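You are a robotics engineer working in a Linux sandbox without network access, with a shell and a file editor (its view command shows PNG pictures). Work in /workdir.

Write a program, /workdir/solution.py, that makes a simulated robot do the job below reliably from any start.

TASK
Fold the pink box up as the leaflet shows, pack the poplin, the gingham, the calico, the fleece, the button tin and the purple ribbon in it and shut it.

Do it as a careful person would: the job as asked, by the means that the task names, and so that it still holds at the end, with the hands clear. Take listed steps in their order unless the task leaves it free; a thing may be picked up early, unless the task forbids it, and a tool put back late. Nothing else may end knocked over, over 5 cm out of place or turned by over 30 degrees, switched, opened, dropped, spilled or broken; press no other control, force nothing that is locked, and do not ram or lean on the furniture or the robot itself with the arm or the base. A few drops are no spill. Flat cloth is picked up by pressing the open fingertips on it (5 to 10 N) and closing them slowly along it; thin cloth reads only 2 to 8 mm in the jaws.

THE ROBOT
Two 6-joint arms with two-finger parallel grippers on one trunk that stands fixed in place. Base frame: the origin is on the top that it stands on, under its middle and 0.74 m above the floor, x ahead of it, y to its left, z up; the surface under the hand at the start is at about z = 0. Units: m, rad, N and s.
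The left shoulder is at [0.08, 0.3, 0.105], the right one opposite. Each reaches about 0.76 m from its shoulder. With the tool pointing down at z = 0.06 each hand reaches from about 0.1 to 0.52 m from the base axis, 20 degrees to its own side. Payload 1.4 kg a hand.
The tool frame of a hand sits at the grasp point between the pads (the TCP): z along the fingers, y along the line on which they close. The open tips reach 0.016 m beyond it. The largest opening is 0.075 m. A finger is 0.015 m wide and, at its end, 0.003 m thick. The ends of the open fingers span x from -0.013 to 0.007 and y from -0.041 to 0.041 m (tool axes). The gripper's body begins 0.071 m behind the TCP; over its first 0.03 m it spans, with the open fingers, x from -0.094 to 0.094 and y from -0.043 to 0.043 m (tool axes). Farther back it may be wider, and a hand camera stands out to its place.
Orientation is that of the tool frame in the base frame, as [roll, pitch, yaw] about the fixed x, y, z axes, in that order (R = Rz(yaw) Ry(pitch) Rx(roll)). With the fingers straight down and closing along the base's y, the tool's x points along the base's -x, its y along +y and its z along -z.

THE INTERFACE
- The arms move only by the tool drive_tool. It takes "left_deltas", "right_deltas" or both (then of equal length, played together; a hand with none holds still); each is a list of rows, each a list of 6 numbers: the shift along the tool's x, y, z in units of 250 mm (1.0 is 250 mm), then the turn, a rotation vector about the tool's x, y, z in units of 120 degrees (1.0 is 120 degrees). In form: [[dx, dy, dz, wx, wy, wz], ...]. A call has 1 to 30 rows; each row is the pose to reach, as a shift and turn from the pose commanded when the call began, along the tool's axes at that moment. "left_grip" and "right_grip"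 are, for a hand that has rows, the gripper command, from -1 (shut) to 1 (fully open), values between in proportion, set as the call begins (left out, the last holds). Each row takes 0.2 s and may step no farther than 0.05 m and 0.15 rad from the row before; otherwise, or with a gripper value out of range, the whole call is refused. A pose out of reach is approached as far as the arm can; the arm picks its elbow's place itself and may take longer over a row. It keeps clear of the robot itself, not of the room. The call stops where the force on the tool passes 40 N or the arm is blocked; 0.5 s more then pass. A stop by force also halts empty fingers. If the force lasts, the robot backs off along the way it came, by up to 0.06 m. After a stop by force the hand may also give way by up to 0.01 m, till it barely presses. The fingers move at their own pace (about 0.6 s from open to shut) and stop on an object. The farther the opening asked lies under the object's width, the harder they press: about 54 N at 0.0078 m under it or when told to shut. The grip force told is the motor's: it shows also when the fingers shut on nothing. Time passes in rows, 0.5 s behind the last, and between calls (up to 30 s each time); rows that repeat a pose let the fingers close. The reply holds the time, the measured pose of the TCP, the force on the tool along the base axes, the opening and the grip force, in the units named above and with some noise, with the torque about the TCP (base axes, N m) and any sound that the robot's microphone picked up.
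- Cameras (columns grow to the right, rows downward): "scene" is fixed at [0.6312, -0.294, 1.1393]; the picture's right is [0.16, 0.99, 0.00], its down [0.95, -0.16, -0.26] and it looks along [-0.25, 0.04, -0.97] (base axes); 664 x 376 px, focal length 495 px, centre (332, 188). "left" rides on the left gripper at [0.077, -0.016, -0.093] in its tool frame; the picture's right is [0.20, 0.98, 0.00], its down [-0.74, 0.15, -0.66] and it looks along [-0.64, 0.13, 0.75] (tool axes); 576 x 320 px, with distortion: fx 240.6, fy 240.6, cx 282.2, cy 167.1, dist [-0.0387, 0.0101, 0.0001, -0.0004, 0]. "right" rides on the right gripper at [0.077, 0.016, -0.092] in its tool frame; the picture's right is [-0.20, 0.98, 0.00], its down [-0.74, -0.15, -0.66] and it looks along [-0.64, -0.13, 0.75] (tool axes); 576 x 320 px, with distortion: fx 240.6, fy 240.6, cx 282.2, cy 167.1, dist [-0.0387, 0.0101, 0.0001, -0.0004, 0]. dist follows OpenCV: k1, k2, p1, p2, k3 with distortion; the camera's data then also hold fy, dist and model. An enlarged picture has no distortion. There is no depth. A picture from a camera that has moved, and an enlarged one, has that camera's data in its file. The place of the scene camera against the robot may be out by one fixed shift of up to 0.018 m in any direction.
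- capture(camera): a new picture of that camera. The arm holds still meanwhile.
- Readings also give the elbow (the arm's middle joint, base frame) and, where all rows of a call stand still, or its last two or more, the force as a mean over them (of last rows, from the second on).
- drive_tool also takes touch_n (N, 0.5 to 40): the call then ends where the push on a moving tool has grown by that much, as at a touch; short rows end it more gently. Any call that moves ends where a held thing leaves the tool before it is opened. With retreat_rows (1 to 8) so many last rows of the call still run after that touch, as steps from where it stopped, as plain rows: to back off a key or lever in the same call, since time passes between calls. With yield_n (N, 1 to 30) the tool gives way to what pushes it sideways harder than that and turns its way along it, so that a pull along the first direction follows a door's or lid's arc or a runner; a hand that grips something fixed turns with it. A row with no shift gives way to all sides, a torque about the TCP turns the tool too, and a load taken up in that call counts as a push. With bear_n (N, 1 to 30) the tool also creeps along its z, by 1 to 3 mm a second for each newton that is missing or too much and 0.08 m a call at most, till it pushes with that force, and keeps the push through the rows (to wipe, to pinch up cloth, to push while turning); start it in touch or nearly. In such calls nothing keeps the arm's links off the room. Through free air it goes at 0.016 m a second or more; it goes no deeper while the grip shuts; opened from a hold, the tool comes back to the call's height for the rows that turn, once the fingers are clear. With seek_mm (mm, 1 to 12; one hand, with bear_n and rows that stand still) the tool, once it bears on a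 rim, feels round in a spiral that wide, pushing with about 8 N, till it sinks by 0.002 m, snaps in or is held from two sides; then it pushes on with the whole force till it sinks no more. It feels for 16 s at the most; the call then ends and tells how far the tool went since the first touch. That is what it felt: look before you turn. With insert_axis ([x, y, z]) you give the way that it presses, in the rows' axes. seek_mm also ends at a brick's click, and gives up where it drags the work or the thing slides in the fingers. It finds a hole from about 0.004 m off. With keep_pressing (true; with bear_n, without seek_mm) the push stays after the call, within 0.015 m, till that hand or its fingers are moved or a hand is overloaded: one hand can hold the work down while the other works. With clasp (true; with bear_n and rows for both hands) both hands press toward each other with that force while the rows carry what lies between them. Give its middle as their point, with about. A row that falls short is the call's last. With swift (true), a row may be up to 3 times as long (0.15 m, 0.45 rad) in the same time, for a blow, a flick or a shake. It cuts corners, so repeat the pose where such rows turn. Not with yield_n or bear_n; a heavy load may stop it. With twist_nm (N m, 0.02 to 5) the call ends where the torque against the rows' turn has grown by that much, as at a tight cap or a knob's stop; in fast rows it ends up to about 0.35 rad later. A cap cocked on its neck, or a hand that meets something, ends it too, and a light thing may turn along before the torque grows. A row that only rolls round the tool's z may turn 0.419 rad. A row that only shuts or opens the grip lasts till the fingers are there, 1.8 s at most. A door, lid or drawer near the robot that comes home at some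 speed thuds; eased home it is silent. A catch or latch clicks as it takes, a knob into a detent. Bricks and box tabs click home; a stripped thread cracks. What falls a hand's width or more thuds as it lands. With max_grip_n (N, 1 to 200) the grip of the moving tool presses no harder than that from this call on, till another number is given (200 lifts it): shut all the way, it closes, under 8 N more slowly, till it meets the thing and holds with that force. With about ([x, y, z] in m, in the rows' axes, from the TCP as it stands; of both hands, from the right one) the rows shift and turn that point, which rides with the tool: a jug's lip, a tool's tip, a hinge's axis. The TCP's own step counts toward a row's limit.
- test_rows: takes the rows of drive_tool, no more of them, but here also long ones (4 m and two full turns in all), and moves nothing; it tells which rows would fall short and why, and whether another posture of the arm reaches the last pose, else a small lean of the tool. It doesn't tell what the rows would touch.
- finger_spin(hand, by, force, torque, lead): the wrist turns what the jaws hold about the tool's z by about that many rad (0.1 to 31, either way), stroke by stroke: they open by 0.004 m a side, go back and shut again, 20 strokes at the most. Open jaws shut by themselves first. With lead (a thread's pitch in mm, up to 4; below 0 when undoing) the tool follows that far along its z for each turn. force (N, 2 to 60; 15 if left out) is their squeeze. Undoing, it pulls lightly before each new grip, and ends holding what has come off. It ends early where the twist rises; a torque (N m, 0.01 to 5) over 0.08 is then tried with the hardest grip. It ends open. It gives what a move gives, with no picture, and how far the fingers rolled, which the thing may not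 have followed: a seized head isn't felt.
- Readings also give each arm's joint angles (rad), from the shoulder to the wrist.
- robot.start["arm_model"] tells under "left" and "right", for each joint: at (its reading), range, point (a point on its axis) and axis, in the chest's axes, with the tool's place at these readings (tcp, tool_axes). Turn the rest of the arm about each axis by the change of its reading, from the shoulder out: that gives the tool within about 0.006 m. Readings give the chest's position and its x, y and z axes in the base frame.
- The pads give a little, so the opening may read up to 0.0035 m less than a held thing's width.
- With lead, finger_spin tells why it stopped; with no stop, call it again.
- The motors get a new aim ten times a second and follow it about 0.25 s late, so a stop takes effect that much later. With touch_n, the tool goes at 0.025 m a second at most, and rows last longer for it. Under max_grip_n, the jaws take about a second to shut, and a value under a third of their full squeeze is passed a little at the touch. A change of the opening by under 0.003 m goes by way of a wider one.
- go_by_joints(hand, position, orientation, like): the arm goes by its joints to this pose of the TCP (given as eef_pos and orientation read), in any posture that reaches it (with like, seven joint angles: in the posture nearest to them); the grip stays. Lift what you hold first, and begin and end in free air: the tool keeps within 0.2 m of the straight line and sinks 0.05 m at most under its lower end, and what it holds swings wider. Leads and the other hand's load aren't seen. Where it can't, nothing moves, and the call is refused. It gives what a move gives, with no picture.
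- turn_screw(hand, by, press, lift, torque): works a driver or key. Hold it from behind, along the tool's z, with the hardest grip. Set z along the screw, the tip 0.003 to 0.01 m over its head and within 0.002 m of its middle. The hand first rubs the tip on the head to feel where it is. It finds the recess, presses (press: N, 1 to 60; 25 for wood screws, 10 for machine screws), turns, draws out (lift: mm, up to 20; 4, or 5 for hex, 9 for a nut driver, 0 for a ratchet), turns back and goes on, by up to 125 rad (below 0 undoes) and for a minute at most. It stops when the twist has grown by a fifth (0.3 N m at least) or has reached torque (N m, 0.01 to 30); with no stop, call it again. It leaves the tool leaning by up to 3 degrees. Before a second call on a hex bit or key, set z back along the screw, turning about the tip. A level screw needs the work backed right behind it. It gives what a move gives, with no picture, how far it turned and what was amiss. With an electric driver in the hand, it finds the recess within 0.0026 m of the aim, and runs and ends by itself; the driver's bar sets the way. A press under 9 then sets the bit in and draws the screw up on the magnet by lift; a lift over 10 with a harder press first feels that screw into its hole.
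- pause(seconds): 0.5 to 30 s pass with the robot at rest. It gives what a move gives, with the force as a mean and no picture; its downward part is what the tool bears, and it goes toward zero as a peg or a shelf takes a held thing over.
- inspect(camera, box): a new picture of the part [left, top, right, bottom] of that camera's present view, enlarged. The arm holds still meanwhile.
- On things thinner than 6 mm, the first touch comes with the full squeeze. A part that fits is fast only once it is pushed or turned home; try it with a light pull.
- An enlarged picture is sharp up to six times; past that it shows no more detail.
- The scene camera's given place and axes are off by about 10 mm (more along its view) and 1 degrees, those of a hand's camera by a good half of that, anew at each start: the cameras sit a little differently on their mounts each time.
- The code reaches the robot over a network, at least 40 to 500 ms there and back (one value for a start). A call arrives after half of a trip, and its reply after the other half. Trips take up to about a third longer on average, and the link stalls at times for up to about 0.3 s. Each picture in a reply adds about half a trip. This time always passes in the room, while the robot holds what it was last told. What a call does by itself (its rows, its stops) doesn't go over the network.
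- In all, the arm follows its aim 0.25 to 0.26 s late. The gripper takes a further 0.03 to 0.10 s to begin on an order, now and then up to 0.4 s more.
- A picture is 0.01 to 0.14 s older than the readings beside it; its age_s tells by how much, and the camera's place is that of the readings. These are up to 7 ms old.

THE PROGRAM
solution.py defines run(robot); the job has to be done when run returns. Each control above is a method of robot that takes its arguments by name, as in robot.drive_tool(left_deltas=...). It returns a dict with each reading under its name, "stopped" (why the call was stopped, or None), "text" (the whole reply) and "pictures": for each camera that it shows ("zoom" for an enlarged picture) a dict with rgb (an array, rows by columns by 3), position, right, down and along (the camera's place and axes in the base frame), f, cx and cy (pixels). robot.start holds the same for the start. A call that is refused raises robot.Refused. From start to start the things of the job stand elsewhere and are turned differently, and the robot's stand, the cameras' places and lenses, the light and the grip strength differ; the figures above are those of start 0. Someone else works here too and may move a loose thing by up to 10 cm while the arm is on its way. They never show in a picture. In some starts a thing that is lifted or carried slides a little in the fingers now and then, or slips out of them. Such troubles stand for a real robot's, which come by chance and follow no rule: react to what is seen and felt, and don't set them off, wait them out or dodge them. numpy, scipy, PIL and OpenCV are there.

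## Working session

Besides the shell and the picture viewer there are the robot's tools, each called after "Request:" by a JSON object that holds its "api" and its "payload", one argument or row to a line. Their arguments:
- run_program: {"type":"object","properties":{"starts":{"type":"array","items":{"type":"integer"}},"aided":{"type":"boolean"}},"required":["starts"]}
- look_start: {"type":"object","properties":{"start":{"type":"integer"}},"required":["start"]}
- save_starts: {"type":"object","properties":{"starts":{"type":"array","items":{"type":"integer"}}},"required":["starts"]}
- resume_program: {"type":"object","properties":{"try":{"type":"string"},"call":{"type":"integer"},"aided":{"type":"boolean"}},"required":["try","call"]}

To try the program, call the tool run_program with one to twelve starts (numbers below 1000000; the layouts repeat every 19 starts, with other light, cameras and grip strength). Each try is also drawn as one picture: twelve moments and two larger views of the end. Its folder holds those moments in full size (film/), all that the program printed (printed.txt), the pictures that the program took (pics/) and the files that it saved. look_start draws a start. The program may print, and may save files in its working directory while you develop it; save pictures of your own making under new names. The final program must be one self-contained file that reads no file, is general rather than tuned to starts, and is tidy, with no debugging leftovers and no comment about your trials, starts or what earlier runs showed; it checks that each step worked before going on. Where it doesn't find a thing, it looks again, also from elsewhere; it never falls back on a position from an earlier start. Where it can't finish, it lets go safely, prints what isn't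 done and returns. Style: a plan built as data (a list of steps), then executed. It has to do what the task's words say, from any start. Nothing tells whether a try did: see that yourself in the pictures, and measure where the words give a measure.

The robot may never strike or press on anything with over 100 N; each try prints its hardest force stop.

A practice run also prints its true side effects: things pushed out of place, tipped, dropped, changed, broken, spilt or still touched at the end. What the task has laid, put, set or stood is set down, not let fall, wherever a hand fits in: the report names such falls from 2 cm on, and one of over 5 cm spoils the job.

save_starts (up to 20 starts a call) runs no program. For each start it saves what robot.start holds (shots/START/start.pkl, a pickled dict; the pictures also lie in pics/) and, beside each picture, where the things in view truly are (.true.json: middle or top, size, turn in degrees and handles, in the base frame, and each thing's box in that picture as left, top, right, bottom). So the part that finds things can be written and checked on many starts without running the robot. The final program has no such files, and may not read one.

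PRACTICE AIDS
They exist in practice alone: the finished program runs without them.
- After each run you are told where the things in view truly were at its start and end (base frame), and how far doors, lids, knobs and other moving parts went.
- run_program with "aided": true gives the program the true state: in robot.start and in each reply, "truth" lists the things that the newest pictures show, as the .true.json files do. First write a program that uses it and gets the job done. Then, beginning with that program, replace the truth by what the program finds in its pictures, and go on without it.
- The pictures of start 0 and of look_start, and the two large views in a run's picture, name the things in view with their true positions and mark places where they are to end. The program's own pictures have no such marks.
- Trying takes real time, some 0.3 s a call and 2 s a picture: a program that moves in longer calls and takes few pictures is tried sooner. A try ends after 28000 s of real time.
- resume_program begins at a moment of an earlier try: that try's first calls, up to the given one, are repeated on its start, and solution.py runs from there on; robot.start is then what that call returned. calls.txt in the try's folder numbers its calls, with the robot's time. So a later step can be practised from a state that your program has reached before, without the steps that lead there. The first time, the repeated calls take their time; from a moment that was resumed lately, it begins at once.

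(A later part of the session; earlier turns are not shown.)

View /workdir/pics/a.png

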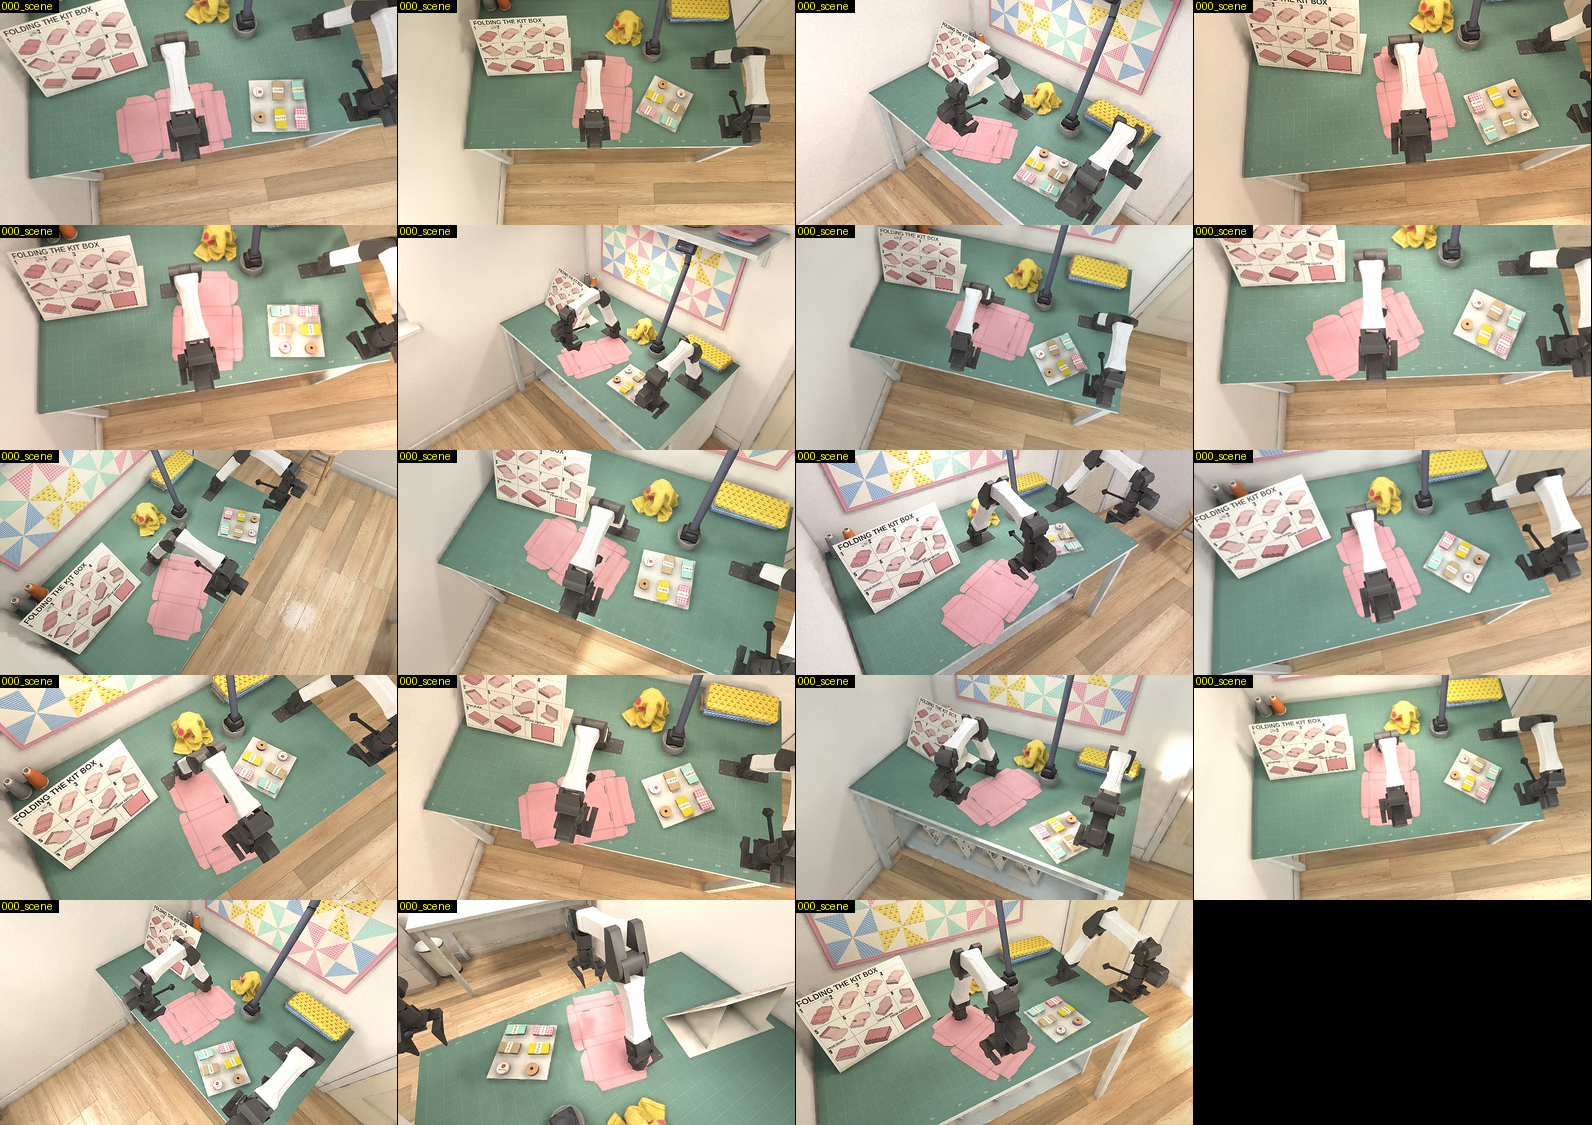

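```bash
cd /workdir && for f in e4 e5 e6 e7 t1 t2 x2 x3; do echo "#### $f"; cut -c1-200 dev/$f.py | head -28; done; ls runs | head -24 | tr '\n' ' '
```

```text
#### e4
def run(robot):
    b=Bot(robot); h='right'; L='left'
    c,B=boxT(b.r)
    ph=c+B@V(0.0,0,0); u=unit((ph-FOOT[L])*V(1,1,0))
    RL=frame(u*np.sin(38*D)-V(0,0,np.cos(38*D)),-u)
    PAD=V(0,-0.0375,0.016)
    p=c+B@V(-0.16,0,0); R=B@Ry(-30*D)@Rz(-90*D)@DOWN
    b.move({h:[at(p+V(0,0,0.08),R,PAD),at(p+V(0,0,0.02),R,PAD)],L:[at(ph+V(0,0,0.10),RL),at(ph+V(0,0,0.04),RL)]},grip={h:1,L:0.5}); b.show(h); b.show(L)
    b.move({L:[forced(L,at(ph+V(0,0,0.018),RL),V(0,0,-f)) for f in (0,5,10,15)]},step=0.02,hold=2); b.show(L)
    r=robot.capture(camera=h); print(tr(r))
    for tilt,P,dn in ((15,2,1),(15,2,1),(15,4,1),(5,3,1),(30,3,1),(45,3,1)):
        c,B=boxT(b.r); print('---',tilt,P)
        R=B@Ry(-tilt*D)@Rz(-90*D)@DOWN
        e=c+B@V(-0.1415+0.007,-0.03,-0.001+0.010*np.sin(tilt*D))
        def ps(x,z,F=V(0,0,0)): return forced(h,at(e+B@V(x,0,z),R,PAD),B@F,PAD)
        def go(*poses,step=0.03):
            b.move({h:list(poses)},step=step,hold=2); p,R1=b.pose(h); c1=V(*{t['name']:t for t in b.r['truth']}['pink box']['centre'])
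            print(ang(b.r,'LS'),np.round(1e3*B.T@(p+R1@PAD-e),1),np.round(B.T@b.r[h+'_mean force'],1))
            return B.T@(p+R1@PAD-e)
        b.move({h:[ps(-0.015,0.015),ps(-0.015,0,V(0,0,-dn))]},step=0.008)
        e=e+B@go(ps(0,0,V(0,0,-dn)),ps(0,0,V(P,0,-dn)),step=0.006)
        for a in (3,6,9,12,16,20,25,30,40):
            x=go(ps(0.04-0.04*np.cos(a*D),0.04*np.sin(a*D),P*V(np.cos(a*D),0,-np.sin(a*D))+V(0,0,min(2,a/4))))
            if {t['name']:t for t in b.r['truth']}['pink box left side']['now']<1.5 and a>4: break
        else: robot.capture(camera=h); go(ps(-0.01,0.01)); return
        go(ps(-0.01,0.01))
#### e5
def run(robot):
    b=Bot(robot); h='right'; L='left'
    c,B=boxT(b.r)
    ph=c+B@V(0.03,-0.04,0); u=unit((ph-FOOT[L])*V(1,1,0))
    RL=frame(u*np.sin(42*D)-V(0,0,np.cos(42*D)),-u)
    PAD=V(0,-0.003,0.016)
    R=B@Ry(-7*D)@Rz(-90*D)@DOWN
    p=c+B@V(-0.145,0.04,0); print(margin(h,*at(p+V(0,0,0.02),R,PAD)),margin(L,*at(ph,RL)))
    PAD=V(0,-0.0375,0.016); R=B@Ry(-12*D)@Rz(-90*D)@DOWN
    b.move({h:[at(V(0.42,-0.33,0.05),B@Rz(-90*D)@DOWN),at(p+V(0,0,0.015),R,PAD)]},grip={h:1})
    b.move({L:[at(ph+V(0,0,0.07)-0.1*u,RL),at(ph+V(0,0,0.04),RL)]},grip={L:-1}); b.show(h); b.show(L)
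    b.move({L:[forced(L,at(ph+V(0,0,0.018),RL),V(0,0,-f)) for f in (0,5,10,15)]},step=0.02,hold=2); b.show(L)
    r=robot.capture(camera=h); print(tr(r))
    c,B=boxT(b.r); P=6
    e=c+B@V(-0.1415+0.007,0.04,0)
    def ps(x,z,F=V(0,0,0)): return forced(h,at(e+B@V(x,0,z),R,PAD),B@F,PAD)
    def go(*poses,step=0.03):
        b.move({h:list(poses)},step=step,hold=3); p,R1=b.pose(h); c1=V(*{t['name']:t for t in b.r['truth']}['pink box']['centre'])
        print(ang(b.r,'LS'),np.round(1e3*B.T@(p+R1@PAD-e),1),np.round(B.T@b.r[h+'_mean force'],1),np.round(1e3*B.T@(c1-c)))
        return B.T@(p+R1@PAD-e)
    go(ps(-0.01,0.015),ps(-0.01,-0.009),step=0.008)
    go(ps(0,-0.009),ps(0,-0.009,V(P,0,0)),step=0.006)
    robot.capture(camera=h)
    for a in (3,6,9,12,16,20,25,30,40,50):
        x=go(ps(0.04-0.04*np.cos(a*D),0.04*np.sin(a*D)-0.009,V(P*min(1,(60-a)/40),0,min(2,a/5))))
    robot.capture(camera=h)
    go(ps(-0.005,0.02),ps(-0.005,0.004))
    for x,z in ((0.03,0.015),(0.04,0.022),(0.05,0.022),(0.06,0.022),(0.07,0.02)):
#### e6
def drag(b,h,c1,yaw1,pt=V(0,0.0,0),F=8):
    c,B=boxT(b.r); B1=Rz(yaw1); d=rv(B1@B.T)[2]
    def ps(t,z,f):
        Bt=Rz(d*t)@B; p=(c+B@pt)*(1-t)+(c1+B1@pt)*t
        return forced(h,at(p+V(0,0,z),Rz(d*(t-.5))@DOWN),V(0,0,-f))
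    b.move({h:[ps(0,0.03,0)]},grip={h:1})
    b.move({h:[ps(0,0.004,0),ps(0,0.003,F/2),ps(0,0.003,F)]+[ps(t,0.003,F) for t in np.linspace(0,1,8)]+[ps(1,0.003,0),ps(1,0.05,0)]},step=0.02)
    print(tr(b.r))
def run(robot):
    b=Bot(robot); h='right'; xe=0.486
    for i in range(2): drag(b,h,V(xe-0.015,-0.32,0),90*D,V(0,0.05,0))
    robot.capture(camera='scene')
    c,B=boxT(b.r); s=-1
    def ps(phi,d,y=-0.048,dz=0,pitch=12*D):
        u=V(s*np.cos(phi*D),0,np.sin(phi*D)); R=frame(-u,V(0,1,0))@Ry(-pitch)
        return at(c+B@(V(s*0.1015,y,0.0015+dz)+d*u),B@R)
    print([round(margin(h,*ps(a,0.01)),2) for a in (40,60,90,120,140)])
    b.move({h:[ps(90,0.06,dz=0.02),ps(40,0.06,dz=0.03),ps(40,0.06),ps(40,0.006)]},grip={h:1},hold=1); b.show(h); print(tr(b.r))
    robot.capture(camera=h)
    b.move({h:[ps(40,0.012)]},grip={h:-1},hold=4); b.show(h); print(tr(b.r),b.r[h+'_finger_gap'])
    robot.capture(camera=h)
    a0=40
    for a in (40,60,90,110,130,145):
        b.move({h:[ps(x,0.012) for x in np.linspace(a0,a,8)]},hold=2); b.show(h); print(a,tr(b.r),b.r[h+'_finger_gap'],b.r[h+'_torque'])
        b.move({h:[ps(a,0.012)]},grip={h:1},hold=4); print('  open',tr(b.r))
        robot.capture(camera=h)
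        b.r=robot.pause(seconds=5); print('  5s',tr(b.r))
        if a<145: b.move({h:[ps(a,0.012)]},grip={h:-1},hold=4)
#### e7
def run(robot):
    b=Bot(robot); c,B=boxT(b.r); rng=np.random.default_rng(0); out=[]
    pts=np.array([[s*x,y,0] for s in(1,-1) for x,y in((96,-155),(0,-155),(140,-110),(141,0),(140,110),(129,190),(80,275),(0,275))])*1e-3@B.T+c
    for h,N in (('right',44),('left',26)):
        pic=robot.start['pictures'][h]; p,R=pose_of(robot.start,h)
        t=R.T@(pic['position']-p); M=R.T@np.c_[pic['right'],pic['down'],pic['along']]
        Q=[]
        while len(Q)<N:
            q=rng.uniform(LO+.08,HI-.08); q[0]=rng.uniform(-1.5,1.2); q[4]=rng.uniform(-1,1); p,R=fk(h,q)
            if q[2]<0.55 or low(p,R)<0.04 or p[2]>0.2 or p[0]<0.23 or p[0]>0.56 or R[2,2]>-0.5 or p[1]>0.1 or p[1]<-0.55: continue
            if (p+HULL@R.T)[:,0].min()<0.2: continue
            if p[1]>-0.2 and low(p,R)<0.06: continue
            X=(pts-p-R@t)@R@M
            if np.mean((X[:,2]>0)&(abs(X[:,0])<1.1*X[:,2])&(X[:,1]>-.65*X[:,2])&(X[:,1]<.25*X[:,2]))<0.5: continue
            Q.append(q)
        home=b.cmd[h]
        while Q:
            q0=ik(h,*b.cmd[h]); q=Q.pop(int(np.argmin([np.abs(x-q0).sum() for x in Q])))
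            P=jrows(h,b.cmd[h],fk(h,q))
            if min(low(*x) for x in P)<0.035: continue
            b.move({h:P},step=0.05,turn=0.15,hold=1)
            r=robot.capture(camera=h); out.append((h,r,b.cmd[h]))
        q=ik(h,*home); q[0]=-0.8 if h=='right' else 0
        b.move({h:jrows(h,b.cmd[h],fk(h,q))},step=0.05,turn=0.15)
    print(tr(b.r),len(out))
    pickle.dump((c,B,out),open('cal.pkl','wb'))
#### t1
exec(open('dev/load.py').read())
for s in range(19):
    st=pickle.load(open(f'shots/{s}/start.pkl','rb')); t=[t for t in json.load(open(f'shots/{s}/pics/000_scene.true.json'))['things'] if t['name']=='pink box'][0]
    t0=time.time(); T,sc=find_blank(Picture(st['pictures']['scene'])); t1=time.time()
    n=[]
    for h in ('right','left'):
        try: n.append(len(calibration_poses(Arm(h,st),T,12)))
        except Failed: n.append(0)
    print(s,'%.2f'%sc,(T[:2,3]-t['centre'][:2])*1e3,round(wrap(yaw_of(T)-t['yaw'])),n,'%.1f %.1f'%(t1-t0,time.time()-t1))
#### t2
exec(open('dev/load.py').read())
TIP_PIXELS=1000; O=[]
for s in (2,12,15):
    run=f'runs/015_start{s}'; st=pickle.load(open(f'shots/{s}/start.pkl','rb')); c,B,out=pickle.load(open(run+'/cal.pkl','rb')); REC=pickle.load(open(run+'/rec.pkl','rb'))
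    for h in ('right','left'):
        arm=Arm(h,st); P=[]
        for k,r,cmd in out:
            if k==h:
                arm.read([x for k,x in REC if np.allclose(k[h][0],cmd[0])][0]); p=Picture(r['pictures'][h]); p.joints=arm.solve(p.camera@inv(arm.mount)); P.append(p)
        ap=finger_apexes(P,arm.mount); t0=time.time()
        fit=fit_arm(arm,P,pose(c,B)); print(s,h,(len(fit.fun)-22)//6,len(P),fit.x,'rms %.2f'%np.sqrt(np.mean(fit.fun**2)),fit.fun[-22:-18]*1000,'%.0fs'%(time.time()-t0)); O.append((arm.mount,ap))
def res(x):
    A=mm((x[0],x[1],15.5),(x[0],-x[1],15.5)); return np.array([(p.centre+p.f*apply(inv(m),A)[:,:2]/apply(inv(m),A)[:,2:]-ap).ravel() for m,ap in O]).ravel()
f=least_squares(res,[3,39]); print(f.x,f.fun.reshape(-1,4))
#### x2
def seen(j,arm,tag): j.body.picture(arm); log(tag,tr())
def first(j,name,target):
    arm=j.right; b=j.body; s=PANELS[name].axis[1]
    ps=lambda a,d,dz=0: hold(j,name,a,-40*s,d,35,dz,s)
    b.travel(arm,ps(40,28,30),above=20)
    b.move(arm,[ps(40,28),ps(40,6)],step=15,rest=1)
    b.move(arm,[ps(40,14,1)],gap=0,rest=4); show(arm,'shut')
    up=ps(40,14,8); j.box=Box(target,j.box.angles)
    b.move(arm,[up,ps(40,14,8),ps(40,14,2)],step=20); b.grip(arm,20); b.move(arm,[ps(40,50,2)])
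    j.box.angles[name]=20
    b.travel(arm,pose((.26,-.32,.1),rot(-Y*12)@DOWN),gap=OPEN); j.look(arm,{name:15},moved=15)
def press(j,point,F=12,lean=42):
    arm=j.left; b=j.body; p=apply(j.box.T,point); u=unit((p-arm.foot)*vec(1,1,0))
    for lean in range(10,60,2):
        R=axes_along(u*np.sin(lean*DEG)-Z*np.cos(lean*DEG),-u)
        if min(arm.slack(tip_at(p+Z*z,R)) for z in (0,.06))>0.15: break
    log('# lean',lean,apply(tip_at(p,R),HAND_HULL)[:,2].min())
    b.travel(arm,tip_at(p+Z*.03,R),gap=OPEN)
    b.move(arm,[arm.pressing(tip_at(p+Z*.004,R),-Z*f) for f in (0,F/3,2*F/3,F)],step=20,rest=1); show(arm,'holder',tip_at(p,R))
def tests(j,name):
    arm=j.right; b=j.body; s=PANELS[name].axis[1]
    press(j,mm(90,40,3))
    ps=lambda a,d,dz=0: hold(j,name,a,0,d,36,dz,s)
    def arc(a,c,d=14): b.move(arm,[ps(x,d) for x in np.linspace(a,c,8)],rest=1)
    def let(a,c,tag): show(arm,tag); arc(a,c); b.move(arm,[ps(c,25)],gap=40,rest=4); seen(j,arm,'  free'); b.move(arm,[ps(c,14)],gap=25,rest=1); b.grip(arm,0)
    why(arm,[arm.goal,ps(35,21,25)]+[ps(a,14) for a in (35,60,90,120,145)]); out=pose(j.box.T[:3,:3]@PANELS[name].way*.025); b.travel(arm,out@ps(35,21,25),above=15,gap=24); b.move(arm,[out@ps(35,21),p
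    arc(35,60,21); let(60,55,'60')
    arc(55,90); let(90,62,'90')
#### x3
def flatten_side(j,name):
    arm=j.right; b=j.body; s=PANELS[name].axis[1]; P=PANELS[name]
    ps=lambda a,d,dz=0,lean=36: hold(j,name,a,0,d,lean,dz,s)
    out=pose(j.box.T[:3,:3]@P.way*.025); b.travel(arm,out@ps(35,21,25),above=15,gap=24); b.move(arm,[out@ps(35,21),ps(35,19,1)],step=10,rest=1); b.grip(arm,0); show(arm,'shut')
    b.move(arm,[ps(x,22,1) for x in np.linspace(35,145,12)],rest=1); show(arm,145); seen(j,arm,'')
    def outer(a,phi,g,d=22):
        p=apply(j.box.changed({name:a}).frames()[name],P.crease+P.way*d*MM-Z*.0015)
        return tip_at(p,ps(phi,0,lean=36-(145-phi)*.4)[:3,:3],TIP+sg*Y*g/2*MM)
    sg=np.sign(ps(90,0)[:3,1]@j.box.T[:3,:3]@P.way)
    for phi,g in ((135,10),(115,20),(90,30)):
        b.move(arm,[outer(145,phi,g)],gap=g,turn=5); show(arm,phi)
    seen(j,arm,'')
    b.move(arm,[outer(a,90,30) for a in (155,165,170)],step=4,rest=1); show(arm,170)
    for f in (5,10,20):
        b.move(arm,[arm.pressing(outer(170,90,30),-Z*f)],rest=2); show(arm,f,outer(170,90,30))
    seen(j,arm,'')
    b.move(arm,[outer(170,90,30),pose(Z*.03)@outer(150,90,30),pose(Z*.06)@outer(150,90,30)],step=15); seen(j,arm,'free')
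    b.robot.pause(seconds=30); seen(j,arm,'30 s')
PLAN=[None]*11+[(flatten_side,'left side')]
002_start0 003_start0 004_start15 005_start14 006_start15 007_start15 008_start15 009_start4 010_start4 011_start4 012_start0 013_start0 014_start4 015_start12 015_start15 015_start2 016_start15 017_start15 018_start15 019_start15 020_start15 021_start15 022_start15 023_start15 
```

```bash
cd /workdir && for r in 012 013 014; do echo $r; head -8 runs/$r*/printed.txt | cut -c1-200; done; cat dev/load.py; cat dev/top.py | head -30
```

```text
012
013
014
import glob,pickle,json,time,sys
for _f in sorted(glob.glob('/workdir/src/[a-y]_*.py')): exec(compile(open(_f).read(),_f,'exec'))
np.set_printoptions(precision=2,suppress=True,linewidth=200)
exec(open('dev/rect1.py').read().split("d='runs")[0]); print=builtins.print
s=0.003
xs=np.arange(-0.15,0.66,s); ys=np.arange(-0.85,0.35,s)
Y,X=np.meshgrid(ys,xs); P=np.stack([X,Y,0*X],-1)
ims=[]
for i in range(19):
    im=warp([load(f'shots/{i}/pics/000_scene')],P); f=im.astype(float)
    g=(f[...,1]-f[...,2]>8)&(f[...,1]>f[...,0]-3)
    pts=[(ys[u],xs[np.nonzero(g[:,u])[0].max()]) for u in range(80,330) if g[:,u].any()]
    pts=np.array(pts); best=max(((np.sum(abs(pts[:,1]-a*(pts[:,0]+.3)-b)<0.003),a,b) for a in np.arange(-.2,.2,.005) for b in np.arange(.4,.65,.002)))
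    print(i,best[0],'slope deg %.1f x at y=-.3: %.3f'%(best[1]/D,best[2]),end=' | ')
    for x in (0,.2,.4,.6): cv2.line(im,(0,int((x+.15)/s)),(999,int((x+.15)/s)),(255,255,255),1)
    for y in (-.6,-.3,0,.3): cv2.line(im,(int((y+.85)/s),0),(int((y+.85)/s),999),(255,255,255),1)
    cv2.putText(im,str(i),(5,260),0,0.8,(0,0,255),2); ims.append(im)
ims.append(0*im)
cv2.imwrite('pics/a.png',np.vstack([np.hstack(ims[k:k+4]) for k in range(0,20,4)]))
d='runs/003_start0/pics/'
c=load(d+'006_zoom'); s=0.0005
ys=np.arange(-0.25,0.38,s); xs=np.arange(-0.12,0.19,s)
Y,X=np.meshgrid(ys,xs); P=np.stack([X,Y,0*X],-1)@Rz(-179.2*D).T+V(0.357,-0.29,0)
im=warp([c],P); cv2.imwrite('pics/b.png',im)
```

```bash
cd /workdir && for r in 012 013 014; do ls runs/$r*/ | tr '\n' ' '; head -4 runs/$r*/log.txt | cut -c1-200; done; python3 dev/top.py
```

```text
calls.txt film film.png log.txt pics printed.txt rec.pkl solution.py -0.0035778907867816123 0.5891028628801167
STOPPED stopped in row 14 (left hand): the arm was blocked (arm near the other arm); the commanded pose is now the measured one
 r tip [ 416.  -292.    55.5] err [-0.  0.  0.] F [-0.2, 0.0, 0.3]
 l tip [ 360.9 -177.3   95.4] err [-0.  0. -0.] F [0.5, -1.0, -0.9]
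calls.txt film film.png log.txt pics printed.txt rec.pkl solution.py 0.10090200099601976 0.6698019433009323
 r tip [ 465.9 -328.3   23.2] err [-0.1 -0.2  0.4] F [-1.0, -0.2, -0.3]
 l tip [ 324.7 -248.6   41.4] err [-1.6  2.   1.4] F [2.6, -2.7, -0.3]
 l tip [ 320.1 -243.3   10. ] err [ 32.  -71.8  96.9] F [-0.34, 0.11, 15.48]
calls.txt film film.png log.txt pics printed.txt rec.pkl solution.py box [0.39, -0.293, 0.002] yaw 80.0 tilt 0 | LS 0 RS 0 BW 0 FW 0 LFE 0 RFE 0 WT -0 IW -0
box [0.424, -0.31, 0.002] yaw 81.0 tilt 0 | LS 0 RS 0 BW 0 FW -0 LBE 0 LFE 0 WT -0 IW -0
[np.float64(0.21), np.float64(0.46), np.float64(0.65), np.float64(0.71), np.float64(0.65)]
 r tip [ 448.1 -454.1   71.2] err [ -6.7 -31.8  65.9] F [0.6, -1.4, 0.6]
0 141 slope deg 0.3 x at y=-.3: 0.488 | 1 227 slope deg 0.3 x at y=-.3: 0.476 | 2 231 slope deg -0.6 x at y=-.3: 0.566 | 3 225 slope deg -0.3 x at y=-.3: 0.486 | 4 223 slope deg 0.0 x at y=-.3: 0.486 | 5 250 slope deg 0.3 x at y=-.3: 0.530 | 6 250 slope deg 0.3 x at y=-.3: 0.494 | 7 208 slope deg 0.9 x at y=-.3: 0.470 | 8 204 slope deg -0.3 x at y=-.3: 0.462 | 9 225 slope deg 0.0 x at y=-.3: 0.482 | 10 208 slope deg 0.9 x at y=-.3: 0.550 | 11 250 slope deg -0.3 x at y=-.3: 0.530 | 12 179 slope deg 0.0 x at y=-.3: 0.554 | 13 164 slope deg 0.3 x at y=-.3: 0.470 | 14 140 slope deg 0.0 x at y=-.3: 0.488 | 15 250 slope deg 0.3 x at y=-.3: 0.542 | 16 215 slope deg 0.3 x at y=-.3: 0.512 | 17 193 slope deg -0.9 x at y=-.3: 0.496 | 18 234 slope deg -0.6 x at y=-.3: 0.498 | 
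```

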